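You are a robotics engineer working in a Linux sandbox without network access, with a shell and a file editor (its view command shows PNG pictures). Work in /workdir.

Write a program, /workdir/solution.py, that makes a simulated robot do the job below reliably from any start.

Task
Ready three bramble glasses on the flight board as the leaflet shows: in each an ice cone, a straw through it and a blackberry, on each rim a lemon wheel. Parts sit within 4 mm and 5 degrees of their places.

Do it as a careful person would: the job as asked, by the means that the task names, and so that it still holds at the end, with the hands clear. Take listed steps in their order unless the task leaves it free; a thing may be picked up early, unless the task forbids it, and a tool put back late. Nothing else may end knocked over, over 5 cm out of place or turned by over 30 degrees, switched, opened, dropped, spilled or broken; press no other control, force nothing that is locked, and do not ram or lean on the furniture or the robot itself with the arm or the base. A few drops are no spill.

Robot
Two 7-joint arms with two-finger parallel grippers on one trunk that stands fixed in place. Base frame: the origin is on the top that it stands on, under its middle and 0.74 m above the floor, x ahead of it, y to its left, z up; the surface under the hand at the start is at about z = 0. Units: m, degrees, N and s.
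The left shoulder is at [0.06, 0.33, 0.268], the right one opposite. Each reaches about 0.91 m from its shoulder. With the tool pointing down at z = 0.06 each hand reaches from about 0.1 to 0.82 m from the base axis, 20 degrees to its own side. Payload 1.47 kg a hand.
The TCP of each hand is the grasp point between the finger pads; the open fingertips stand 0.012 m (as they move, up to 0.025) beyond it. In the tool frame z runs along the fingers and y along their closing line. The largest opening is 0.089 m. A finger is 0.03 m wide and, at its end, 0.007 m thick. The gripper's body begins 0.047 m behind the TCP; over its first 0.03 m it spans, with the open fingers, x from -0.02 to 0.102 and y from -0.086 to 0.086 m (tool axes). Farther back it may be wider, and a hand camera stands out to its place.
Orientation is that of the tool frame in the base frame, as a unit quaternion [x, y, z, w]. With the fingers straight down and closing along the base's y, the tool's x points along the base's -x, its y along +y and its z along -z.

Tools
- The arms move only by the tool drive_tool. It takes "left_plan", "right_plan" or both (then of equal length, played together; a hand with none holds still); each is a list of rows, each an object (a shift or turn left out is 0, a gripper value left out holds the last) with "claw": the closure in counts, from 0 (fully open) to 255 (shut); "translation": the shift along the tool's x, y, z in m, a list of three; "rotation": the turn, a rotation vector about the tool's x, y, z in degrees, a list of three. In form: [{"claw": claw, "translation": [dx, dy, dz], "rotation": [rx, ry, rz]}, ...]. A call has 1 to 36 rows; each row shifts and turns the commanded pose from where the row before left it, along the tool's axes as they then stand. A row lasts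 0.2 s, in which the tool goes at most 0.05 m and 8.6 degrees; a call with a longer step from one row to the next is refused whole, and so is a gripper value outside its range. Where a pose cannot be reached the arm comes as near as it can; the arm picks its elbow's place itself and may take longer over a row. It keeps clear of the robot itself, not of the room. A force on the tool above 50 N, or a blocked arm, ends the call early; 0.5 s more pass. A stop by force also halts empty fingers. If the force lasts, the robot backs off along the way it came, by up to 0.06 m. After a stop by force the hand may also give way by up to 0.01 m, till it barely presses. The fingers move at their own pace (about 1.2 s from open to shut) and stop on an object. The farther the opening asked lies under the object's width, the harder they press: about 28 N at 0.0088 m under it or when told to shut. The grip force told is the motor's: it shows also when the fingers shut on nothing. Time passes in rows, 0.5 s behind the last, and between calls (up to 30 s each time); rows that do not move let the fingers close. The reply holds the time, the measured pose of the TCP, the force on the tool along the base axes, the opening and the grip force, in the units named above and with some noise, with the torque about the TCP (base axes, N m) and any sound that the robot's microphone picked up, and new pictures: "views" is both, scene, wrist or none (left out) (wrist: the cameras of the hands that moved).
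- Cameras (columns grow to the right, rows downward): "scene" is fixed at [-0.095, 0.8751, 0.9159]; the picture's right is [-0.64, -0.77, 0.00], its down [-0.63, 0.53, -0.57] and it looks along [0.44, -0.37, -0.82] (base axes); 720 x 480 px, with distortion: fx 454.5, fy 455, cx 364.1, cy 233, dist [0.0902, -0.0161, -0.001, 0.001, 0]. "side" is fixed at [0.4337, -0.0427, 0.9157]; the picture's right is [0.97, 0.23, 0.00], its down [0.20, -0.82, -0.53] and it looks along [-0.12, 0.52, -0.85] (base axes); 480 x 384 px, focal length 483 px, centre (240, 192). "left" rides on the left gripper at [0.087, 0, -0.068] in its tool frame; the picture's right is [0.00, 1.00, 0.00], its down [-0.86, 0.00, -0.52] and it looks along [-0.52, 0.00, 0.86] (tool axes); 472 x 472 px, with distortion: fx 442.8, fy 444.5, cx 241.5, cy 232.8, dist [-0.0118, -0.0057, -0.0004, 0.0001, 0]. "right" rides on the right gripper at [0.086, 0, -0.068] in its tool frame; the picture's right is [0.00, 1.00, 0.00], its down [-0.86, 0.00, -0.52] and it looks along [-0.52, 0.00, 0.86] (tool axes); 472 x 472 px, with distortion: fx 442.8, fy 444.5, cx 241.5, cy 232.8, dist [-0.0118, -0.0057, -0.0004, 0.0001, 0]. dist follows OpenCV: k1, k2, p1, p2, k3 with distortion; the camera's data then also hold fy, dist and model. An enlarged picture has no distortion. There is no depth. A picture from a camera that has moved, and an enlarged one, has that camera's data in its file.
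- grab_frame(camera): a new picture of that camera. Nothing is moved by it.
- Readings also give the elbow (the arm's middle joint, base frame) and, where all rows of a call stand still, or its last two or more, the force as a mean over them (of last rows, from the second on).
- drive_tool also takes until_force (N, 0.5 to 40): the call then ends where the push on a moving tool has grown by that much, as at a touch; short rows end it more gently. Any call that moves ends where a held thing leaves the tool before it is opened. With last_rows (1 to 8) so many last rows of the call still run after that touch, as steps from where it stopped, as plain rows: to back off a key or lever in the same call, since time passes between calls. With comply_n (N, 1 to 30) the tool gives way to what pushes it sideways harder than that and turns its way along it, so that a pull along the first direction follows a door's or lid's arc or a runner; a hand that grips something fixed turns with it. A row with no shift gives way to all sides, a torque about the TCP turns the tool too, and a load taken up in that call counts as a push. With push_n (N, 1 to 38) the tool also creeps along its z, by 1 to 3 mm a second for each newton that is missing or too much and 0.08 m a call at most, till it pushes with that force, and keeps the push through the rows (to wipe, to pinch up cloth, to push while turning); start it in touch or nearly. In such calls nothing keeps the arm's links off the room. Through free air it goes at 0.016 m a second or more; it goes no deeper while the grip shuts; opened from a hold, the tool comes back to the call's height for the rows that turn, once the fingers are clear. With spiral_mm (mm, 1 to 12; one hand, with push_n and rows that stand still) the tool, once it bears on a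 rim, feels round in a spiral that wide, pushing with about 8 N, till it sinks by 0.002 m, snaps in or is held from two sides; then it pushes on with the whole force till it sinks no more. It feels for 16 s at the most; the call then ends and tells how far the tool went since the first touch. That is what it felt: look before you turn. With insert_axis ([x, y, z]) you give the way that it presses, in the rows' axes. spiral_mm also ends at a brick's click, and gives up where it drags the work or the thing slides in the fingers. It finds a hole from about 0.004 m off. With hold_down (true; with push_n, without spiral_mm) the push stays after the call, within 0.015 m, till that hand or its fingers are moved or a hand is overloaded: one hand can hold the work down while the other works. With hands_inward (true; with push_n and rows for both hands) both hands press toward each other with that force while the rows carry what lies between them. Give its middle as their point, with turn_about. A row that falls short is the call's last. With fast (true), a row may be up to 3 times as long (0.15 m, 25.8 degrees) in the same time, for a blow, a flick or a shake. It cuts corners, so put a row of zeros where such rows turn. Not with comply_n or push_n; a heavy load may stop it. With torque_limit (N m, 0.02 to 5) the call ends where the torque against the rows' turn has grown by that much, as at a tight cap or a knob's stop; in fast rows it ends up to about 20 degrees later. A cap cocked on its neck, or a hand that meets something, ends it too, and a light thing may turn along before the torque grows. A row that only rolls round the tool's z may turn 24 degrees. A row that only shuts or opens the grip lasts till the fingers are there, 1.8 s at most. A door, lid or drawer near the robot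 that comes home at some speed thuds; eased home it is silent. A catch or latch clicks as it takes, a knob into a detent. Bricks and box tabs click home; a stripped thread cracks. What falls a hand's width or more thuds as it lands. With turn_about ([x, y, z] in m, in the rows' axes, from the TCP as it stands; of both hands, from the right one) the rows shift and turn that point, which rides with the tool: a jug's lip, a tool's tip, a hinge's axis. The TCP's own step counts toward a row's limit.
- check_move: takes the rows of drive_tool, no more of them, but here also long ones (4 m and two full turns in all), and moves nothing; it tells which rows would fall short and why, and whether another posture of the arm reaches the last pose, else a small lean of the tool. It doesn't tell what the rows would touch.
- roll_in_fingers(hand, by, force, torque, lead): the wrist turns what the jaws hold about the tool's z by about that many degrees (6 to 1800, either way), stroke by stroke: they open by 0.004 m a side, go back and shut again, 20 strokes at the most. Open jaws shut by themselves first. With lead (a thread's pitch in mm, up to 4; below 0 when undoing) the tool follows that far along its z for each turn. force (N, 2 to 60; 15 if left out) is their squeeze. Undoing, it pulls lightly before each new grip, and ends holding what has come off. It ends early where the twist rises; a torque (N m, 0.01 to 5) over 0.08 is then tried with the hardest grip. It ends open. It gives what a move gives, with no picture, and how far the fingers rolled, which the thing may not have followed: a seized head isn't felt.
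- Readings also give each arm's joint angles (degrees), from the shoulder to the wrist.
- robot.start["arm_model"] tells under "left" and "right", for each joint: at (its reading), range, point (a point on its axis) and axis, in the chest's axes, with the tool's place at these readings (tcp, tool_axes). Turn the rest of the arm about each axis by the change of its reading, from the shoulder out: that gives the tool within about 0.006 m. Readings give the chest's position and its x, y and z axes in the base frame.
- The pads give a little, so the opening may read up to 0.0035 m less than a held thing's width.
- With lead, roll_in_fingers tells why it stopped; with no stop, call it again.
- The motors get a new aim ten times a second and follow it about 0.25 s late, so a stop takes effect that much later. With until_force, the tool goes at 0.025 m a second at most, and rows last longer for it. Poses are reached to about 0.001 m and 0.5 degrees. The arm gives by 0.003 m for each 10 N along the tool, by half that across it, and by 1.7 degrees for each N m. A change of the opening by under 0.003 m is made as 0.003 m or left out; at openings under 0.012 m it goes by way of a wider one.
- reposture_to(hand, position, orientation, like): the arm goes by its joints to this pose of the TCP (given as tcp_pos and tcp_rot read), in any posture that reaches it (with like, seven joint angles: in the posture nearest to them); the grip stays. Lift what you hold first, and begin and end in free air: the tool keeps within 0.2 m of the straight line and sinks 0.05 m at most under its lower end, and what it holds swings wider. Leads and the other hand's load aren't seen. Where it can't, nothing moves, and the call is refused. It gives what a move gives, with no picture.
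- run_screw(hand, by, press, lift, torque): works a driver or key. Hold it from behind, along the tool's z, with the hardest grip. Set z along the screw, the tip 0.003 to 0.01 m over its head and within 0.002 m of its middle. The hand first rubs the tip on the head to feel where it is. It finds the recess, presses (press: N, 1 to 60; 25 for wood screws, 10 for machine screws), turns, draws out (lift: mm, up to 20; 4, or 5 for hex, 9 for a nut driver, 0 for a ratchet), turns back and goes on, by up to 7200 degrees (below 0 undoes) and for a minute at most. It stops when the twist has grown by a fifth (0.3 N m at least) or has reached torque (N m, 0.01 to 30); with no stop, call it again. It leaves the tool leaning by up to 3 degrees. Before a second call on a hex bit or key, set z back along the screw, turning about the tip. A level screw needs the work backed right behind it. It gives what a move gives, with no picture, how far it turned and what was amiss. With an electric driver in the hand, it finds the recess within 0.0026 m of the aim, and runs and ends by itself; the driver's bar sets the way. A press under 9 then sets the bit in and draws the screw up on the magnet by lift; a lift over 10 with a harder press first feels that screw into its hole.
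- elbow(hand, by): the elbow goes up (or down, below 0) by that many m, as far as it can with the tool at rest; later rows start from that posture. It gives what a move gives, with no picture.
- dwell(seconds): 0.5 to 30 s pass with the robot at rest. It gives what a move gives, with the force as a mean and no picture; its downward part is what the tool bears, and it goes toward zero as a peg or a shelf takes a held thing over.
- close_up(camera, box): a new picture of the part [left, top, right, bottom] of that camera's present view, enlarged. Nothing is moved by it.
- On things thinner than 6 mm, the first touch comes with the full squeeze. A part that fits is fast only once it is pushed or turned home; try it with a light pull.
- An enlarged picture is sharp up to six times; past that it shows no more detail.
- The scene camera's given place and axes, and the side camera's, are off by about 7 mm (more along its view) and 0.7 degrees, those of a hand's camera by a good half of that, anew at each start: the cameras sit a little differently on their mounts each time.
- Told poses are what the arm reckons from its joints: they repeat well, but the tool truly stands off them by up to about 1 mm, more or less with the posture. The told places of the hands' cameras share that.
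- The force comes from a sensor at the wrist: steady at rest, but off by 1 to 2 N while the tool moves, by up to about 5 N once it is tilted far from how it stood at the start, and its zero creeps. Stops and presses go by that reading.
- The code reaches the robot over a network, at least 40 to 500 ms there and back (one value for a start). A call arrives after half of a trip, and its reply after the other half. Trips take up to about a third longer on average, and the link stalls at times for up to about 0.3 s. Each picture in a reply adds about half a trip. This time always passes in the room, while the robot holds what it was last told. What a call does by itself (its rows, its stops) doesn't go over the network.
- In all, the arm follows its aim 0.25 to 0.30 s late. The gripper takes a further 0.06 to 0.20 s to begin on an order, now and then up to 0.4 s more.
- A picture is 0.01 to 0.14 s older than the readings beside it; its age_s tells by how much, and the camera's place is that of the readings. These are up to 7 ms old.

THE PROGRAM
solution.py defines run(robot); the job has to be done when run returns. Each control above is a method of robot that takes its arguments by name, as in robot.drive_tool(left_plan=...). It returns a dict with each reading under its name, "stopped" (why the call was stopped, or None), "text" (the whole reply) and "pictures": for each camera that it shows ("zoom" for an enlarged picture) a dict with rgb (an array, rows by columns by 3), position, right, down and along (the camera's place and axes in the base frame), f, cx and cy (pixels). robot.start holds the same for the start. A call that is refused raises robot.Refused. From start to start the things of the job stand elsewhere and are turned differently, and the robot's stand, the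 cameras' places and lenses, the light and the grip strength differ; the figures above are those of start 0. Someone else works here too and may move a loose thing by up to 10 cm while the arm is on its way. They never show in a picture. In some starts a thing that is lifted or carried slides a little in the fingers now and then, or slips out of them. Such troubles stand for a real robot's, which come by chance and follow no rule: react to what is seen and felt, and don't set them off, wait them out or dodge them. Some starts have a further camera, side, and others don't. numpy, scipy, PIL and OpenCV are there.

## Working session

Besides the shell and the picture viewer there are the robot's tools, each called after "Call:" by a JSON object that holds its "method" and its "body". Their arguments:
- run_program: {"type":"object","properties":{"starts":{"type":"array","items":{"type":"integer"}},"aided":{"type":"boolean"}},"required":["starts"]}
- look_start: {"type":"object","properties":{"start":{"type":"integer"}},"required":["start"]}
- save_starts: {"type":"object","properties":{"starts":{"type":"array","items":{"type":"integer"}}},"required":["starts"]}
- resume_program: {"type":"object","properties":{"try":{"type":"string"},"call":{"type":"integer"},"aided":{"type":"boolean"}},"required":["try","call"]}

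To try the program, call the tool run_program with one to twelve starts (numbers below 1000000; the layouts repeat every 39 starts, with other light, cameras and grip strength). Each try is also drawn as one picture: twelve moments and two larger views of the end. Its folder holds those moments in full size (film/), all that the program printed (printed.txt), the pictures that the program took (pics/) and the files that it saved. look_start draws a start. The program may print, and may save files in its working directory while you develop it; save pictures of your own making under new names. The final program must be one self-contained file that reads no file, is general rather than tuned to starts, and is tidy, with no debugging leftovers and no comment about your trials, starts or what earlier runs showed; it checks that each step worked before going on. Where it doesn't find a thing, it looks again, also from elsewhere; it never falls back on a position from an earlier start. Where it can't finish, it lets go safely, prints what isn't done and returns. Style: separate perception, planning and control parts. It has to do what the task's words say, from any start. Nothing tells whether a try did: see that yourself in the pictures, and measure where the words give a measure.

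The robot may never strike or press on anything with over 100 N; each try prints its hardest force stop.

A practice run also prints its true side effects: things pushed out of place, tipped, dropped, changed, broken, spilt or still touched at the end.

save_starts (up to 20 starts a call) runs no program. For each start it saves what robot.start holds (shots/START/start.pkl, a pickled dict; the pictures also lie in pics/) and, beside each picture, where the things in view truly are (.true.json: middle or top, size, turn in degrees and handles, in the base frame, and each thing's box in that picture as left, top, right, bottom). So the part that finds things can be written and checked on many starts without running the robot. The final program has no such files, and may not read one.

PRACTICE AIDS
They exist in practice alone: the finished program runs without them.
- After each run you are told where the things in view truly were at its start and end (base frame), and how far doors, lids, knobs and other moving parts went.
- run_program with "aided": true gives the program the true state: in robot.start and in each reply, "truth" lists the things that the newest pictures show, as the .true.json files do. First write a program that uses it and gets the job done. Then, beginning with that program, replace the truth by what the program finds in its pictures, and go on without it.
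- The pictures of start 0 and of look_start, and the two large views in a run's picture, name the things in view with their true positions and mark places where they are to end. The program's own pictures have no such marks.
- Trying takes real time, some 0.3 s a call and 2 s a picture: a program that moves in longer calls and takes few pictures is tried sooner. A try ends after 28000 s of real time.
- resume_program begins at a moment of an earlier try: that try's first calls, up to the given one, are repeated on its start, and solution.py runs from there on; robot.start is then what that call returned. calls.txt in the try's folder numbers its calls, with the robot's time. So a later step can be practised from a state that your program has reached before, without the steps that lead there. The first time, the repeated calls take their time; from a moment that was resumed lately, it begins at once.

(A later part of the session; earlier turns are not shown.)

```bash
cd /workdir && cat parts/20_view.py parts/22_search.py parts/26_scene.py
```

```text
# ======================================================================================
# Perception: pictures
# ======================================================================================

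def ramp(value, low, high):
    """0 at `low`, 1 at `high`, and level beyond both."""
    return np.clip((value - low) / (high - low), 0, 1)


COLOURS = {
    "wood": lambda red, warm: ramp(np.hypot(red, warm * np.where(warm > 0, 0.5, 1)), 0.15, 0.08),
    "brown": lambda red, warm: ramp(np.hypot(red + 0.02, warm + 0.18), 0.15, 0.07),
    "pale": lambda red, warm: ramp(np.hypot(red + 0.24, warm + 0.33), 0.25, 0.12),
    "yellow": lambda red, warm: ramp(warm - red, 0.15, 0.6),
    "purple": lambda red, warm: ramp(red - warm, 0.35, 1.1),
}


MIXES = {"grey": (1 / 3, 1 / 3, 1 / 3), "magenta": (1, -2, 1), "gold": (0.35, 0.65, -1)}


class Camera:
    """What has been learnt about a hand camera: how it sits on its mount, and how it renders the table's wood."""

    def __init__(self):
        self.mount = np.zeros(6)            # shift and rotation vector, in tool axes
        self.wood = np.array([0.26, 0.34])  # log(red / green), log(green / blue)


class View:
    """A hand camera's picture, freed of distortion."""

    def __init__(self, camera, picture, tool, opening):
        self.camera, self.tool, self.opening = camera, tool, opening
        self.channels, self.occluders = {}, []
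        self.told = Pose(tool.apply(CAMERA_IN_TOOL), np.array([picture[k] for k in ("right", "down", "along")]).T)
        self.lens = np.array([[picture["f"], 0, picture["cx"]], [0, picture.get("fy", picture["f"]), picture["cy"]],
                              [0, 0, 1.0]])
        rgb = np.ascontiguousarray(picture["rgb"][..., :3], np.uint8)
        self.size = rgb.shape[1::-1]
        warp = cv2.initUndistortRectifyMap(self.lens, np.array(picture.get("dist", np.zeros(5)), float), None,
                                           self.lens, self.size, cv2.CV_32FC1)
        self.rgb = cv2.remap(rgb, *warp, cv2.INTER_CUBIC, borderMode=cv2.BORDER_REPLICATE)
        self.seen = cv2.remap(np.ones(rgb.shape[:2], np.uint8), *warp, cv2.INTER_NEAREST)
        half, tip = opening / 2, fingertip_reach(opening)
        finger = np.array([[x * wide, half + y, tip - back] for x in (-1, 1) for wide, y, back in (
            (0.016, -0.0002, -0.0007), (0.016, 0.009, -0.0007), (0.017, 0.016, 0.012), (0.022, 0.045, 0.06),
            (0.022, -0.0002, 0.06))])
        for side in (1, -1):
            hull = cv2.convexHull(self.project(tool.apply(finger * [1, side, 1])).astype(np.float32))
            cv2.fillConvexPoly(self.seen, np.round(hull).astype(np.int32), 0)

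    def among(self, parts):
        """The same view, knowing that these parts may stand in the way."""
        other = copy.copy(self)
        other.occluders = parts
        return other

    def hides(self, points):
        """For each point, whether its line of sight passes through one of the occluders; a glass is open at the top."""
        hidden = np.zeros(len(points), bool)
        for part in self.occluders:
            faces, frame = FACES[part.kind], part.pose.inverse()
            local, eye = frame.apply(points), frame.apply(self.eye().pos)
            near, far = (p @ faces[:, :3].T + faces[:, 3] - 0.0012 for p in (local, eye))
            crossing = near / (near - far + 1e-12)
            through = np.where(far < near, crossing, 0).max(1) < np.where(far > near, crossing, 1).min(1)
            if part.kind is GLASS:
                mouth = local + (eye - local) * ((GLASS_HEIGHT / 2 - local[:, 2]) / (eye[2] - local[:, 2]))[:, None]
                within = np.hypot(mouth[:, 0], mouth[:, 1]) < RIM_RADIUS - 2 * LIP_RADIUS
                through &= ~(within & (near.max(1) < 0) & (local[:, 2] > -GLASS_HEIGHT / 3))
            hidden |= through
        return hidden

    def eye(self, mount=None):
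        """The camera's true pose."""
        mount = self.camera.mount if mount is None else mount
        return Pose(self.told.pos + self.tool.rot @ mount[:3], matrix_of(self.tool.rot @ mount[3:]) @ self.told.rot)

    def project(self, points, mount=None):
        rays = self.eye(mount).inverse().apply(points) @ self.lens.T
        return rays[..., :2] / np.maximum(rays[..., 2:], 1e-3)

    def depth(self, points):
        return self.eye().inverse().apply(points)[..., 2]

    def slant(self, point):
        """How far the line of sight to the point is from the vertical."""
        return float(np.arccos(unit(self.eye().pos - point)[2]))

    def pixel_size(self, points):
        """The length that one pixel covers at the points."""
        return np.maximum(self.depth(points), 0.02) / self.lens[0, 0]

    def shows(self, points):
        return np.isfinite(sample(self.masked(np.zeros(self.seen.shape, np.float32)), self.project(points)))

    def glares(self, points):
        """Whether the picture is overexposed at half of the points or more."""
        return np.mean(sample(self.channel("light"), self.project(points)) > np.log(258)) >= 0.5

    def masked(self, image):
        return np.where(self.seen > 0, image, np.nan).astype(np.float32)

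    def logs(self, blur):
        return np.log(cv2.GaussianBlur(self.rgb.astype(np.float32), (0, 0), blur) + 8)

    def tints(self):
        """How much redder and how much less blue than the table's wood each pixel is."""
        logs = self.logs(0.9)
        return logs[..., 0] - logs[..., 1] - self.camera.wood[0], logs[..., 1] - logs[..., 2] - self.camera.wood[1]

    def channel(self, name):
        """One of the COLOURS, one of the MIXES over the brightness nearby, or the log of the brightness.

        It is NaN where the fingers hide the scene."""
        if name not in self.channels:
            if name in MIXES:
                rgb = cv2.GaussianBlur(self.rgb.astype(np.float32), (0, 0), 0.6)
                image = rgb @ MIXES[name] / (cv2.GaussianBlur(rgb.mean(2), (0, 0), 8) + 12)
            elif name in COLOURS:
                red, warm = self.tints()
                if name == "wood":      # overexposed wood has lost red
                    red = np.where(self.rgb[..., 0] > 250, np.maximum(red, 0), red)
                image = COLOURS[name](red, warm)
            else:
                image = self.logs(0.6).mean(2)
            self.channels[name] = self.masked(image)
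        return self.channels[name]


def sample(image, pixels):
    """The image's values at the pixels (..., 2); NaN outside it."""
    rows = np.asarray(pixels, np.float32).reshape(-1, np.atleast_2d(pixels).shape[-2], 2)
    return cv2.remap(image, rows, None, cv2.INTER_LINEAR, borderValue=np.nan).reshape(np.shape(pixels)[:-1])


# ======================================================================================
# Perception: searching the table
# ======================================================================================

class Grid:
    """Square cells over a stretch of the table; rows run along x, columns along y."""

    def __init__(self, low, high, cell=0.0015):
        self.low, self.cell = np.array(low[:2], float), cell
        self.shape = tuple(np.ceil((np.array(high[:2]) - self.low) / cell).astype(int))

    def places(self, index):
        return self.low + self.cell * np.asarray(index)

    def warp(self, view, image, z):
        """The picture as it falls on the level plane at height z."""
        eye = view.eye()
        plane = np.array([[0, self.cell, 0], [self.cell, 0, 0], at_height(self.low, z) - eye.pos]).T
        return cv2.warpPerspective(image, view.lens @ eye.rot.T @ plane, self.shape[::-1], borderValue=np.nan,
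                                   flags=cv2.INTER_LINEAR | cv2.WARP_INVERSE_MAP)

    def offsets(self, reach):
        steps = np.arange(-int(reach / self.cell) - 1, int(reach / self.cell) + 2) * self.cell
        return np.meshgrid(steps, steps, indexing="ij")

    def ring(self, inner, outer):
        radius = np.hypot(*self.offsets(outer))
        return (ramp(radius - inner, -self.cell / 2, self.cell / 2) if inner else 1) * ramp(
            radius - outer, self.cell / 2, -self.cell / 2)

    def mean(self, plan, kernel, least=0.7):
        """The plan's mean under the kernel, where at least that share of it was seen."""
        kernel, seen = (kernel / kernel.sum()).astype(np.float32), np.isfinite(plan)
        total, share = (cv2.filter2D(p.astype(np.float32), -1, kernel, borderType=cv2.BORDER_CONSTANT)
                        for p in (np.where(seen, plan, 0), seen))
        return np.where(share > least, total / np.maximum(share, least), np.nan)

    def ring_mean(self, plan, inner, outer, least=0.7):
        return self.mean(plan, self.ring(inner, outer), least)

    def widest(self, plan, radius):
        """The greatest value within the radius; NaN stays."""
        grown = cv2.dilate(np.nan_to_num(plan, nan=-9.0).astype(np.float32), (self.ring(0, radius) > 0.5).astype(np.uint8))
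        return np.where(np.isfinite(plan), grown, np.nan)


def glass_score(grid, view, z):
    """A thin dark ring at the height of the rim."""
    light = grid.warp(view, view.channel("light"), z + GLASS_HEIGHT / 2)
    lines = ramp(-grid.widest(-grid.widest(light, 0.004), 0.004) - light, 0.04, 0.25)
    rim, inside, outside = (grid.ring_mean(lines, RIM_RADIUS + a, RIM_RADIUS + b)
                            for a, b in ((-0.001, 0.001), (-0.006, -0.0035), (0.0035, 0.006)))
    return 1.4 * (rim - (inside + outside) / 2)


def cone_score(grid, view, z):
    """A grey hole in a pale ring, above a pale body."""
    light, pale = (grid.warp(view, view.channel(name), z + CONE_HEIGHT / 2) for name in ("light", "pale"))
    ring, square = (grid.ring_mean(plan, 0.0072, 0.0095) for plan in (light - 5, (light - 5) ** 2))
    contrast = ring - 1.5 * np.sqrt(np.abs(square - ring ** 2)) - grid.ring_mean(light - 5, 0, 0.0045)
    body = grid.ring_mean(grid.warp(view, view.channel("pale"), z - 0.02), 0, 0.018, 0.4)
    return (ramp(contrast, 0.02, 0.14) * ramp(contrast, 1.3, 0.9) * ramp(grid.ring_mean(pale, 0, 0.0095), 0.6, 0.95)
            * ramp(body, 0.2, 0.6))


def straw_score(grid, view, z):
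    """Something thin and purple at every height."""
    thin = []
    for height in z + np.linspace(-0.04, 0.075, 6):
        purple = grid.warp(view, view.channel("purple"), height)
        thin.append(grid.widest(purple - grid.widest(-grid.widest(-purple, 0.008), 0.008), 0.003))
    return 1.3 * np.mean(np.sort(thin, 0)[:4], 0)


def wheel_score(grid, view, z):
    """Yellow at the top of the rind and at the middle, and not much of it all round."""
    top, middle = (grid.warp(view, view.channel("yellow"), z + rise) for rise in (WHEEL_RADIUS - 0.002, 0))
    return (np.sqrt(np.abs(grid.ring_mean(top, 0, 0.004) * grid.ring_mean(middle, 0, 0.004)))
            * ramp(grid.ring_mean(top, 0, 0.018), 0.05, 0.3) * ramp(grid.ring_mean(middle, 0.027, 0.033), 0.45, 0.25))


def berry_score(grid, view, z):
    """A black spot of its size, with light all round."""
    light = grid.warp(view, view.channel("light"), z)
    darkest = -grid.widest(-grid.ring_mean(light, 0, 0.003), 0.001)
    around = grid.ring(0.0145, 0.0155) > 0.3
    around = -cv2.dilate(np.nan_to_num(-darkest, nan=-9.0).astype(np.float32), around.astype(np.uint8))
    contrast = around - grid.ring_mean(light, 0.004, 0.008, 0.95)
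    return ramp(contrast, 0.1, 0.9) * ramp(grid.ring_mean(grid.warp(view, view.channel("purple"), z), 0, 0.008), 0.4, 0.2)


SCORES = {GLASS: glass_score, CONE: cone_score, STRAW: straw_score, WHEEL: wheel_score, BERRY: berry_score}
APART = {GLASS: 0.06, CONE: 0.04, STRAW: 0.02, WHEEL: 0.025, BERRY: 0.017}     # two parts of a kind are, at least


def fused(plans):
    """The mean over the views that show each cell; one view alone counts for less."""
    seen = np.isfinite(plans).sum(0)
    return np.nansum(plans, 0) / (seen + 0.5)


def search(kind, views, grid, z, slack):
    """Likely places of standing parts with their middles at height z: (score, place), the best first."""
    score = fused([grid.widest(SCORES[kind](grid, view, z), slack) for view in views])
    score = cv2.GaussianBlur(score, (0, 0), max(slack / grid.cell / 2, 0.7))
    found = []
    while len(found) < 10 and score.max() > 0.1:
        index = np.unravel_index(score.argmax(), score.shape)
        found.append((float(score[index]), at_height(grid.places(index), z)))
        cv2.circle(score, (int(index[1]), int(index[0])), int(APART[kind] / grid.cell), 0, -1)
    return found


def search_board(views, grid):
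    """The board's likeliest pose, and its score: a brown oblong with bare wood round it."""
    brown, wood = (fused([grid.warp(view, view.channel(name), BOARD_TOP) for view in views]) for name in ("brown", "wood"))
    x, y = grid.offsets(0.2)
    best = (-np.inf, None)
    for yaw in np.radians(np.arange(0.0, 180, 3)):
        out = np.maximum(np.abs(x * np.cos(yaw) + y * np.sin(yaw)) - BOARD_LENGTH / 2,
                         np.abs(y * np.cos(yaw) - x * np.sin(yaw)) - BOARD_WIDTH / 2)
        inside, border = out < 0, (out > 0.003) & (out < 0.02)
        kernel = (inside / inside.sum() - border / border.sum()).astype(np.float32)
        score = cv2.filter2D((brown - wood / 2).astype(np.float32), -1, kernel)
        index = np.unravel_index(score.argmax(), score.shape)
        if score[index] > best[0]:
            best = (float(score[index]), standing(at_height(grid.places(index), BOARD_TOP / 2), yaw))
    return best


class Station:
    """One seat of the board, with the parts that have been put there."""

    def __init__(self, board, index):
        self.board, self.index, self.parts = board, index, {}

    @property
    def seat(self):
        return self.board.pose.apply([self.index * SEAT_PITCH, 0, 0])

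    def awaits(self, kind):
        """Whether a part of this kind is still to be placed or checked, has its support, and supports nothing."""
        return (not (kind in self.parts and self.parts[kind].checked) and all(k in self.parts for k in RESTS_ON[kind])
                and not any(kind in RESTS_ON[k] for k in self.parts))

    def base(self, kind):
        """The part that receives one of this kind."""
        return self.board if kind is GLASS else self.parts[CONE if kind is STRAW else GLASS]

    def receivers(self, kind):
        """What the fingers may come close to when they work on a part of this kind here."""
        return [self.parts.get(GLASS), self.parts.get(CONE) if kind in (STRAW, BERRY) else None]

    def axis(self, kind):
        """A point on the axis round which a part of this kind is placed."""
        return self.seat if kind is GLASS else self.base(kind).pos


class Scene:
    """What is believed about the room and the job's things."""

    def __init__(self):
        self.room = Room()
        self.board = None
        self.direction = 0.0    # the leaflet's long axis, from the board's; the board looks the same from both ends
        self.stations = []
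        self.stock = []         # the parts that are not on the board
        self.empty_places = []  # where a part was believed to be, and was not

    def set_board(self, board):
        self.board = board
        self.stations = sorted((Station(board, index) for index in (-1, 0, 1)),
                               key=lambda station: level_distance(station.seat, SHOULDER["left"]))

    def move_board(self, pose):
        """The board was found elsewhere; what stands on it has gone along."""
        change = pose @ self.board.pose.inverse()
        for part in self.placed() + [self.board]:
            part.pose = change @ part.pose

    @property
    def yaw(self):
        return self.board.pose.yaw + self.direction

    def target(self, kind, station):
        """Where a part of this kind is wanted now.

        A falling berry wedges the cone aside, and can be let down but not raised: till it is in, the cone leads."""
        axis = station.axis(kind)
        if kind is CONE and BERRY not in station.parts:
            axis = axis + CONE_LEAD * heading(self.yaw + BERRY.bearing)
        return Target(kind, axis, self.yaw)

    def misfit(self, part, station):
        """How far a placed part is from its place, as a shift and as an angle."""
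        place = self.target(part.kind, station).poses()[0]
        turn = abs(wrap(part.pose.yaw - place.yaw, np.pi)) if part.kind is WHEEL else 0.0
        return part.pos - place.pos, max(part.pose.tilt, turn)

    def placed(self, kind=None):
        return [part for station in self.stations for part in station.parts.values() if kind in (None, part.kind)]

    def stocked(self, kind):
        return [part for part in self.stock if part.kind is kind]

    def hiding(self, part):
        """The placed parts that can hide this one. A glass's wall bends the light too much for what is inside it."""
        return [other for other in self.placed()
                if other is not part and (other.kind is not GLASS or part.kind in (BOARD, CONE, BERRY))]

    def forget(self, part):
        """The part is no longer where it was; nor is what rested on it."""
        self.stock = [other for other in self.stock if other is not part]
        for station in self.stations:
            if station.parts.get(part.kind) is part:
                station.parts = {kind: other for kind, other in station.parts.items()
                                 if part.kind not in (kind, *RESTS_ON[kind])}

    def posts(self, without=()):
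        parts = self.stock + self.placed() + [self.board]
        return np.vstack([np.zeros((0, 4))] + [part.posts() for part in parts if part and part not in without])

    def obstacles(self, part, station):
        """The posts to keep clear of in taking the part, and those in putting it in its place at the station."""
        placing = self.posts([part] + station.receivers(part.kind))
        return placing if level_distance(part.pos, station.seat) < RIM_RADIUS + 0.005 else self.posts([part]), placing

    def clearing(self, part):
        """A few roomy places on the bare table where the part could stand."""
        places, posts, chosen = self.room.clearings(), self.posts([part]), []
        leeway = (np.linalg.norm(places[:, None] - posts[:, :2], axis=2) - posts[:, 2]).min(1)
        reach = np.linalg.norm(places - SHOULDER["left"][:2], axis=1)
        merit = np.minimum(np.minimum(leeway, self.room.wall_y - places[:, 1]), 0.16) - 0.3 * np.abs(reach - 0.42)
        for k in np.argsort(-merit):
            if len(chosen) < 6 and leeway[k] > 0.06 and all(level_distance(places[k], other) > 0.08 for other in chosen):
                chosen.append(places[k])
        rolls = WHEEL_ROLLS if part.kind is WHEEL else [0.0]
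        return Spots(part.kind, [Pose(at_height(place, part.kind.height / 2), rot_z(yaw) @ rot_y(roll))
                                 for place, yaw, roll in product(chosen, np.arange(8) * np.pi / 4, rolls)])
```

```bash
cd /workdir && cat parts/23_fit.py parts/24_find.py
```

```text
# ======================================================================================
# Perception: fitting outlines
# ======================================================================================

def circle(radius, z, count=48):
    return heading(np.arange(count) * 2 * np.pi / count) * radius + z * UP


def on_wheel(radius, count, y=0.0):
    return circle(radius, y, count)[:, [1, 2, 0]]


BOARD_SOLID = np.array([[x * BOARD_LENGTH, y * BOARD_WIDTH, z * BOARD_TOP]
                        for x in (-0.5, 0.5) for y in (-0.5, 0.5) for z in (-0.5, 0.5)])
CONE_SOLID = np.vstack([circle(CONE_FOOT_RADIUS, -CONE_HEIGHT / 2), circle(CONE_TOP_RADIUS, CONE_HEIGHT / 2)])
STRAW_SOLID = np.vstack([circle(STRAW_RADIUS, z * STRAW_LENGTH, 12) for z in (-0.5, 0.5)])
WHEEL_SOLID = np.vstack([circle(WHEEL_RADIUS, y * WHEEL_THICKNESS)[:, [0, 2, 1]] for y in (-0.5, 0.5)])
BERRY_SOLID = np.vstack([circle(np.cos(a), np.sin(a), 32) for a in np.linspace(-1.5, 1.5, 17)]) * BERRY_AXES * BERRY_LOOK
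GLASS_SOLID = np.vstack([circle(SEAT_RADIUS, -GLASS_HEIGHT / 2), circle(RIM_RADIUS + LIP_RADIUS, GLASS_HEIGHT / 2)])
SOLIDS = {GLASS: GLASS_SOLID, CONE: CONE_SOLID, STRAW: STRAW_SOLID, WHEEL: WHEEL_SOLID, BERRY: BERRY_SOLID}
FACES = {kind: np.unique(ConvexHull(solid).equations.round(6), axis=0) for kind, solid in SOLIDS.items()}


@dataclass
class Trace:
    """Points of an outline in the part's frame, with their outward normals in one picture."""
    view: View
    points: np.ndarray
    normals: np.ndarray
    cues: tuple             # (channel, sign, offset): `sign` times the channel falls outward at that offset
    weight: float = 1.0

    def responses(self, pose, shifts, side=1.1):
        """How well the picture shows the outline (0 to 1) at its pixels plus `shifts` (points, k, 2); NaN if hidden."""
        points, normals, total = pose.apply(self.points), self.normals[:, None], 0
        pixels, size = self.view.project(points)[:, None] + shifts, self.view.pixel_size(points)[:, None, None]
        for channel, sign, offset in self.cues:
            inner, outer = (sample(self.view.channel(channel), pixels + normals * (offset / size + s)) for s in (-side, side))
            fall = np.abs(inner - outer) if sign == 0 else np.maximum(sign * (inner - outer), 0)
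            total = total + fall / (fall + (0.1 if channel in MIXES else 0.25))
        return np.where(self.view.hides(points)[:, None], np.nan, total / len(self.cues))

    @property
    def weights(self):
        return np.full(len(self.points), 20 * self.weight / len(self.points))


def ring_trace(view, pose, points, cues, weight=1.0):
    pixels = view.project(pose.apply(points))
    along = np.roll(pixels, -1, 0) - np.roll(pixels, 1, 0)
    normals = unit(along[:, ::-1] * [1, -1] + 1e-9)
    return Trace(view, points, normals * np.sign(np.sum(normals * (pixels - pixels.mean(0)))), cues, weight)


def silhouette_trace(view, pose, solid, cues, weight=1.0, count=80):
    """The outline of a convex solid; half of the points go by its length, half by its bending."""
    pixels = view.project(pose.apply(solid))
    first = cv2.convexHull(pixels.astype(np.float32), returnPoints=False)[:, 0]
    second = np.roll(first, -1)
    along = pixels[second] - pixels[first]
    length, bend = np.linalg.norm(along, axis=1), np.abs(wrap(bearing(along) - np.roll(bearing(along), 1)))
    ends = np.r_[0, np.cumsum(length / length.sum() + (bend + np.roll(bend, -1)) / (2 * bend.sum()))]
    place = np.interp((np.arange(count) + 0.5) * 2 / count, ends, np.arange(len(ends)))
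    edge, share = place.astype(int), (0.1 + 0.8 * (place % 1))[:, None]
    normals = unit(along[edge, ::-1] * [1, -1] + 1e-9)
    return Trace(view, solid[first[edge]] * (1 - share) + solid[second[edge]] * share, normals, cues, weight)


def glass_traces(view, pose):
    lip = (("grey", 1, -LIP_RADIUS), ("grey", -1, LIP_RADIUS))
    traces = [ring_trace(view, pose, circle(RIM_RADIUS, GLASS_HEIGHT / 2 - LIP_RADIUS / 2, 96), lip, 0.3 if pose.tilt > LYING else 1)]
    if pose.tilt > LYING:
        traces.append(silhouette_trace(view, pose, GLASS_SOLID * [0.96, 0.96, 1], (("grey", 0, 0),)))
    return traces


def cone_traces(view, pose):
    """The dark bore, as far as the funnel's lip leaves it in sight; in glare the lip and the top's edge do not show."""
    if pose.tilt > LYING:
        return [silhouette_trace(view, pose, CONE_SOLID, (("grey", 1, 0), ("grey", 0, 0), ("pale", 1, 0)))]
    top, eye = CONE_HEIGHT / 2, pose.inverse().apply(view.eye().pos)
    mouth = circle(CONE_BORE, top) + at_height(eye, 0) * FUNNEL_DEPTH / max(eye[2] - top + FUNNEL_DEPTH, 0.02)
    mouth[:, :2] *= np.minimum(1, FUNNEL_RADIUS / np.linalg.norm(mouth[:, :2], axis=1, keepdims=True))
    traces = [ring_trace(view, pose, mouth, (("grey", -1, 0),)),
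              silhouette_trace(view, pose, CONE_SOLID, (("grey", 0, 0),), 0.4)]
    if not view.glares(pose.apply(circle(CONE_TOP_RADIUS - 0.002, top))):
        traces += [ring_trace(view, pose, circle(FUNNEL_RADIUS, top), (("grey", -1, 0),), 0.6),
                   ring_trace(view, pose, circle(CONE_TOP_RADIUS, top), (("grey", 0, 0),), 0.8)]
    return traces


def straw_traces(view, pose):
    traces = [silhouette_trace(view, pose, STRAW_SOLID, (("magenta", 1, 0), ("purple", 1, 0), ("grey", -1, 0))),
              ring_trace(view, pose, circle(STRAW_BORE, STRAW_LENGTH / 2, 24), (("grey", -1, 0),), 0.5)]
    return traces[:1] if pose.tilt > LYING else traces


def wheel_traces(view, pose):
    if Part(WHEEL, pose).lying:     # its face may glare white, and its rind is lost in the shade
        face = on_wheel(WHEEL_RADIUS - 0.0005, 64, np.sign(pose.rot[2, 1]) * WHEEL_THICKNESS / 2)
        return [ring_trace(view, pose, face, (("grey", 1, 0),))]
    return [silhouette_trace(view, pose, WHEEL_SOLID, (("gold", 1, 0), ("grey", 0, 0)))]


def berry_traces(view, pose):
    return [silhouette_trace(view, pose, BERRY_SOLID, (("grey", -1, 0),))]


def board_traces(view, pose):
    seats = [ring_trace(view, pose, circle(SEAT_RADIUS, BOARD_TOP / 2) + [k * SEAT_PITCH, 0, 0], (("grey", -1, 0),), 0.5)
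             for k in (-1, 0, 1)]
    return seats + [silhouette_trace(view, pose, BOARD_SOLID, (("grey", -1, 0), ("wood", -1, 0)), count=160)]


TRACES = {BOARD: board_traces, GLASS: glass_traces, CONE: cone_traces, STRAW: straw_traces, WHEEL: wheel_traces,
          BERRY: berry_traces}
LEAST_QUALITY = {BOARD: 0.2, GLASS: 0.28, CONE: 0.26, STRAW: 0.42, WHEEL: 0.36, BERRY: 0.35}
LEAST_SHOWN = {BOARD: 0.08, GLASS: 0.15, CONE: 0.2, STRAW: 0.2, WHEEL: 0.2, BERRY: 0.2}
STEEP_ENOUGH = 1.05     # a flatter line of sight shows neither a glass's rim nor a shift on the table well


def slide(direction, spread):
    """A freedom of a fit: a shift, with the spread to expect."""
    return np.r_[np.asarray(direction) * spread, 0, 0, 0]


def swivel(axis, spread):
    """A freedom of a fit: a turn about an axis through the fit's pivot, with the spread to expect."""
    return np.r_[0, 0, 0, np.asarray(axis) * spread]


def on_table(spread, turn=0.0):
    return [slide((1, 0, 0), spread), slide((0, 1, 0), spread)] + [swivel(UP, turn)] * (turn > 0)


@dataclass
class Fit:
    pose: Pose
    quality: float      # how well the pictures show the outline there, 0 to 1
    shown: float        # the share of the outline that the best picture has in view
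    matches: list       # (trace, pixels found, weights)

    def confirms(self, kind):
        return self.shown > LEAST_SHOWN[kind] and self.quality > LEAST_QUALITY[kind]

    def refutes(self, kind):
        """Whether the place is in view and clearly does not show the part."""
        return self.shown > LEAST_SHOWN[kind] and self.quality < 0.65 * LEAST_QUALITY[kind]


def fit_outline(traces_of, views, start, freedoms, searched=3, pivot=None):
    """Moves a pose along its freedoms till its outline lies on the edges in the pictures.

    The first `searched` freedoms are tried out over 2.5 spreads; then each point is drawn to its nearest edge."""
    freedoms, pivot = np.array(freedoms), start.pos if pivot is None else pivot
    count, searched = len(freedoms), min(searched, len(freedoms))
    views = [view for view in views if view.depth(start.pos) > 0.04]
    if not views:
        return Fit(start, 0.0, 0.0, [])

    def pose_at(x):
        twist = x @ freedoms
        turn = matrix_of(twist[3:])
        return Pose(pivot + twist[:3] + turn @ (start.pos - pivot), turn @ start.rot)

    def linearised(x):
        """The traces at x, and how their pixels move with each freedom (points, freedoms, 2)."""
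        traces = [trace for view in views for trace in traces_of(view, pose_at(x))]
        poses = [pose_at(x + 0.01 * e) for e in np.vstack([np.zeros(count), np.eye(count)])]
        pixels = [np.stack([t.view.project(pose.apply(t.points)) for pose in poses], 1) for t in traces]
        return traces, [100 * (p[:, 1:] - p[:, :1]) for p in pixels]

    x, span = np.zeros(count), np.full(searched, 2.5)
    for _ in range(3):
        traces, motions = linearised(x)
        travel = 2 * span * np.percentile(np.linalg.norm(np.concatenate(motions)[:, :searched], axis=2), 90, axis=0)
        pace = max(1.5, (np.prod(travel + 3) / 3000) ** (1 / searched))
        axes = [np.linspace(-s, s, 2 * int(t / pace / 2) + 3) for s, t in zip(span, travel)]
        trials = np.stack(np.meshgrid(*axes), -1).reshape(-1, searched)
        score = sum(t.weights @ np.nan_to_num(t.responses(pose_at(x), trials @ m[:, :searched], 0.6 + pace / 2), nan=0.15)
                    for t, m in zip(traces, motions)) / sum(t.weights.sum() for t in traces)
        x[:searched] += trials[np.argmax(score - 0.003 * ((x[:searched] + trials) ** 2).sum(1))]
        span = np.minimum(span, [2.5 * (axis[1] - axis[0]) for axis in axes])
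        if pace == 1.5:
            break

    steps = np.arange(-7, 7.1, 0.5)
    for windows in ((3.0, 2.5, 2.0), (2.0, 1.6, 1.6), (1.6, 1.3, 1.3, 1.3)):
        traces, motions = linearised(x)
        normals, weights = (np.concatenate([getattr(t, name) for t in traces]) for name in ("normals", "weights"))
        pixels = np.concatenate([t.view.project(pose_at(x).apply(t.points)) for t in traces])
        slopes = np.einsum("nfp,np->nf", np.concatenate(motions), normals)
        raw = np.concatenate([t.responses(pose_at(x), t.normals[:, None] * steps[:, None]) for t in traces])
        response, change = np.nan_to_num(raw), np.zeros(count)
        for window in windows:
            pull = response ** 6 * np.exp(-0.5 * ((steps - (slopes @ change)[:, None]) / window) ** 2)
            found = (pull @ steps) / (pull.sum(1) + 1e-12)
            trust = weights * pull.max(1) ** (1 / 3) / (1 + ((found - slopes @ change) / window * 2) ** 2) / 0.3 ** 2
            change = np.linalg.solve(slopes.T * trust @ slopes + np.eye(count), slopes.T @ (trust * found) - x)
        x = x + change
    off = np.abs(steps - (slopes @ change)[:, None])
    visible = np.isfinite(raw[:, len(steps) // 2])
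    sharpness = (response * (off <= 1)).max(1) - np.average(response, 1, (off >= 3.5) + 1e-9)
    quality = float(sharpness @ (weights * visible) / max(weights @ visible, 1e-6))
    cuts = np.cumsum([len(t.points) for t in traces])[:-1]
    shown = max(part.mean() for part in np.array_split(visible, len(views)))
    return Fit(pose_at(x), quality, float(shown),
               list(zip(traces, np.split(pixels + normals * found[:, None], cuts), np.split(trust * visible, cuts))))


def fit_standing(part, views, spread):
    """Fits a part that stands where it is believed to, give or take about 2.5 times `spread`."""
    turn = {BOARD: 3 * spread, WHEEL: 0.1, BERRY: 0.2}.get(part.kind, 0.03 * part.lying)
    return fit_outline(TRACES[part.kind], views, part.pose, on_table(spread, turn))


def fit_freely(part, views, spread):
    """Fits a part that may also stand higher or lower, or lean; this takes views from two sides."""
    kind, leans = part.kind, [swivel(axis, 0.04) for axis in np.eye(3)[:2]]
    if kind is STRAW:
        freedoms = on_table(spread) + leans + [slide(UP, 0.002)]
        return fit_outline(straw_traces, views, part.pose, freedoms, 4, part.pose.apply(0.05 * UP))
    turns = {WHEEL: leans + [swivel(UP, 0.1)], BERRY: [swivel(UP, 0.3)]}.get(kind, [])
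    rise = slide(UP, 2 * spread if kind is BERRY else spread)
    return fit_outline(TRACES[kind], views, part.pose, on_table(spread) + [rise] + turns)


def grip_axes(tool):
    """The level direction in the plane of the pads, and the closing line."""
    return unit(np.cross(tool.rot[:, 1], UP)), tool.rot[:, 1]


def fit_gripped(part, view):
    """Fits a part that the fingers have closed on, while it still rests where it stood."""
    along, across = grip_axes(view.tool)
    if part.kind is STRAW:
        freedoms = [swivel(across, 0.02), swivel(along, 0.006), slide(across, 0.0005)]
        return fit_outline(straw_traces, [view], part.pose, freedoms, pivot=part.pose.apply(-STRAW_LENGTH / 2 * UP))
    freedoms = [slide(across, 0.001)] + [slide(along, 0.001)] * bool(view.slant(part.pos) < STEEP_ENOUGH)
    return fit_outline(TRACES[part.kind], [view], part.pose, freedoms)


def fit_held(part, view):
    """Fits a carried part: it may have slid, but not upward, and a straw may have swung between the pads.

    One picture does not tell how far off a small part is, so that gets only one freedom in the plane of the pads."""
    along, across = grip_axes(view.tool)
    down, level, sideways = slide(UP, 0.003), slide(along, 0.0006), slide(across, 0.0007)
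    if part.lying and part.kind is not BERRY:
        choices = [[sideways]]
    elif part.kind is STRAW:
        swings = [swivel(across, 0.025), swivel(along, 0.006), sideways]
        choices = [[down] + swings, swings]
    elif part.kind is GLASS:
        choices = [[down, level, sideways], [level, sideways]]
    else:
        choices = [[down, sideways], [sideways]] if view.slant(part.pos) > 0.4 else [[sideways]]
    for freedoms in choices:
        fit = fit_outline(TRACES[part.kind], [view], part.pose, freedoms, pivot=view.tool.apply(0.015 * UP))
        if fit.pose.pos[2] < part.pos[2] + 0.0012:
            break
    return fit


# ======================================================================================
# Perception: the camera's errors, the room and the parts
# ======================================================================================

def learn_wood(camera, views):
    """Sets the camera's idea of the wood to the commonest tint on the table before the robot."""
    grid = Grid((0.1, -0.3), (0.48, 0.48), 0.005)
    for reach in (0.3, 0.15, 0.1):
        tints = np.concatenate([np.stack([grid.warp(view, view.masked(tint), 0).ravel() for tint in view.tints()], 1)
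                                for view in views])
        near = tints[np.linalg.norm(tints, axis=1) < reach]
        if len(near) > 200:
            camera.wood = camera.wood + np.median(near, 0)
    for view in views:
        view.channels.clear()


def calibrate(camera, views, landmarks, hiding):
    """Sets the camera's mount so that its pictures agree on parts that stand at known heights; corrects those too.

    `hiding` gives the parts that may stand before a landmark."""
    def moved(part, change):
        return Pose(part.pos + [*change[:2], 0], rot_z(change[2]) @ part.pose.rot)

    def residuals(x):
        out = [x[:3] / 0.005, x[3:6] / 0.008, x[6:] / 0.05]
        for part, found, change in zip(landmarks, matches, x[6:].reshape(-1, 3)):
            pose = moved(part, change)
            out += [((trace.view.project(pose.apply(trace.points), x[:6]) - pixels) * trace.normals).sum(1) * np.sqrt(trust)
                    for trace, pixels, trust in found]
        return np.concatenate(out)

    for spread in (0.006, 0.003, 0.002):
        fits = [[fit_standing(part, [view.among(hiding(part))], spread) for view in views] for part in landmarks]
        matches = [[match for fit in row if fit.confirms(part.kind) and fit.shown > 0.4 for match in fit.matches]
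                   for part, row in zip(landmarks, fits)]
        solved = least_squares(residuals, np.r_[camera.mount, np.zeros(3 * len(landmarks))], loss="soft_l1", x_scale=0.003)
        camera.mount = solved.x[:6]
        for part, change in zip(landmarks, solved.x[6:].reshape(-1, 3)):
            part.pose = moved(part, change)


class Room:
    """The free space over the table, as far as it was seen: between the side wall, the easels and the back wall."""
    EASEL_SLOPE, EASEL_TOP, CLUTTER_TOP, HOLDER_TOP = 0.57, 0.3, 0.19, 0.03
    PLAN = Grid((0.1, -1.0), (0.85, 1.3), 0.005)
    XS, YS = (low + 0.005 * np.arange(count) for low, count in zip(PLAN.low, PLAN.shape))

    def __init__(self):
        self.wall_y = 0.48
        self.back_x = 0.66
        self.free_x = np.full(len(self.YS), 0.47)   # for each y, how far ahead the table is free
        self.clutter_y = 2.0                        # to the right of this, unknown things may stand
        self.bare = np.zeros(self.PLAN.shape)       # for each cell, how far round it the table is bare

    def measure(self, views):
        """Widens the free space to where the bare wood ends; small things that stand on the wood do not end it."""
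        plans = np.array([self.PLAN.warp(view, view.channel("wood"), 0) for view in views])
        bare = ndimage.binary_opening(np.nan_to_num(plans).max(0) > 0.5, np.ones((3, 3)))
        self.wall_y = self.YS[bare[self.XS < 0.45].mean(0) > 0.3].max(initial=self.wall_y)
        self.back_x = self.XS[bare.sum(1) > 10].max(initial=self.back_x + 0.02) - 0.02
        ahead = self.XS > 0.4
        blocked = cv2.morphologyEx(np.uint8(~bare), cv2.MORPH_OPEN, np.ones((25, 25), np.uint8))[ahead]
        seen = np.isfinite(plans).any(0)[ahead]
        ends = blocked.argmax(0)
        known = seen[ends, np.arange(len(ends))] & blocked.any(0)
        self.free_x = np.where(known, self.XS[ahead][ends], np.maximum(self.XS[ahead][ends], self.free_x))
        self.free_x[self.YS > self.wall_y - 0.02] = self.back_x
        wood = np.nansum(plans, 0) / (np.isfinite(plans).sum(0) + 0.01)
        self.bare = self.PLAN.cell * ndimage.distance_transform_edt(ndimage.median_filter(wood, 7) > 0.62)

    def clearings(self):
        """Places with bare table all round."""
        places = self.PLAN.places(np.argwhere(self.bare[::4, ::4] > 0.045) * 4)
        return places[self.admits(places.T, -0.05) & (places[:, 1] > self.clutter_y)]

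    def admits(self, point, leeway=0.0):
        """Whether a part could stand here."""
        return (point[0] < np.interp(point[1], self.YS, self.free_x) + leeway) & (point[1] < self.wall_y)

    def gap(self, centres, radii):
        """The least gap (n) between balls (n, k, 3) and the room. Only thin parts may come down to the table."""
        x, y, z = centres[..., 0], centres[..., 1], centres[..., 2]
        row, column = (np.clip(np.round((value - cells[0]) / self.PLAN.cell).astype(int), 0, len(cells) - 1)
                       for value, cells in ((x, self.XS), (y, self.YS)))
        free_x = ndimage.minimum_filter1d(self.free_x, 13)[column]
        easel = np.maximum((free_x + self.EASEL_SLOPE * z - x) / np.hypot(1, self.EASEL_SLOPE), z - self.EASEL_TOP)
        clutter = np.maximum(y - self.clutter_y, z - self.CLUTTER_TOP)
        floor = z - np.where(radii < 0.02, -0.03, np.where(self.bare[row, column] > radii, 0.003, self.HOLDER_TOP))
        gap = np.min([self.wall_y - y, self.back_x - x, easel, clutter, floor], 0)
        return (gap - radii).min(-1)


def find_standing(kind, views, grid, room):
    """The standing parts of one kind that the views show on the grid, the likeliest first.

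    Stock is laid out in rows, so a part with a neighbour at the holder's pitch is likelier than one without."""
    found = []
    for score, place in search(kind, views, grid, kind.stock_height, 0.002):
        showing = [view for view in views if view.shows(place + kind.height / 2 * UP)]
        yaws = np.arange(0, np.pi, 0.4) if kind in (WHEEL, BERRY) else [0.0]
        fit = max((fit_standing(Part(kind, standing(place, yaw)), showing, 0.003) for yaw in yaws),
                  key=lambda fit: fit.quality)
        if room.admits(place) and fit.quality > 0.6 * LEAST_QUALITY[kind]:
            found.append((np.sqrt(score) * fit.quality ** 2, Part(kind, fit.pose)))

    def merit(entry):
        in_row = any(abs(level_distance(entry[1].pos, other.pos) - kind.pitch) < 0.003 and worth > entry[0] / 3
                     for worth, other in found)
        return entry[0] * (1 + 2 * in_row)

    parts = []
    for _, part in sorted(found, key=merit, reverse=True):
        if all(level_distance(part.pos, other.pos) > APART[kind] for other in parts):
            parts.append(part)
    return parts


def on_bare_table(part, views):
    """Whether there is wood all round the part's foot, and no tray."""
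    ring = at_height(part.pos, 0) + circle(np.abs(SOLIDS[part.kind][:, 0]).max() + 0.004, 0, 24)
    wood = np.concatenate([sample(view.channel("wood"), view.project(ring))[~view.among([part]).hides(ring)] for view in views])
    return np.mean(wood > 0.5) > 0.7 * np.mean(np.isfinite(wood))


def find_loose(kind, views, grid, room):
    """The standing parts of one kind that the views confirm, in their holders or on the bare table."""
    parts = []
    for part in find_standing(kind, views, grid, room) if views else []:
        if kind in (CONE, BERRY) and on_bare_table(part, views):
            part.pose = standing(at_height(part.pos, kind.height / 2), part.pose.yaw)
        fit = fit_standing(part, views, 0.001)
        if fit.confirms(kind):
            parts.append(Part(kind, fit.pose))
    return parts


def plain_in_all(part, views):
    """Whether there are two views or more, and each of them alone shows the part."""
    return len(views) > 1 and all(fit_standing(part, [view], 0.0003).confirms(part.kind) for view in views)


def flat_of(turns, widths, lean):
    """The turn at which the jaws would lie on two flats of a cone, from its widths between them at other turns.

    Leaning fingers touch it a little to the side of their closing line."""
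    trials, aside = np.linspace(-0.5, 0.5, 61) * CONE_FLAT, np.arctan(CONE_TAPER * np.tan(lean))
    shape = sum(np.cos(CONE_FLAT / 2 - np.abs(wrap(turns - trials[:, None] + s, CONE_FLAT))) for s in (aside, -aside)) / 2
    return trials[(widths - np.mean(widths) * shape).std(1).argmin()]
```

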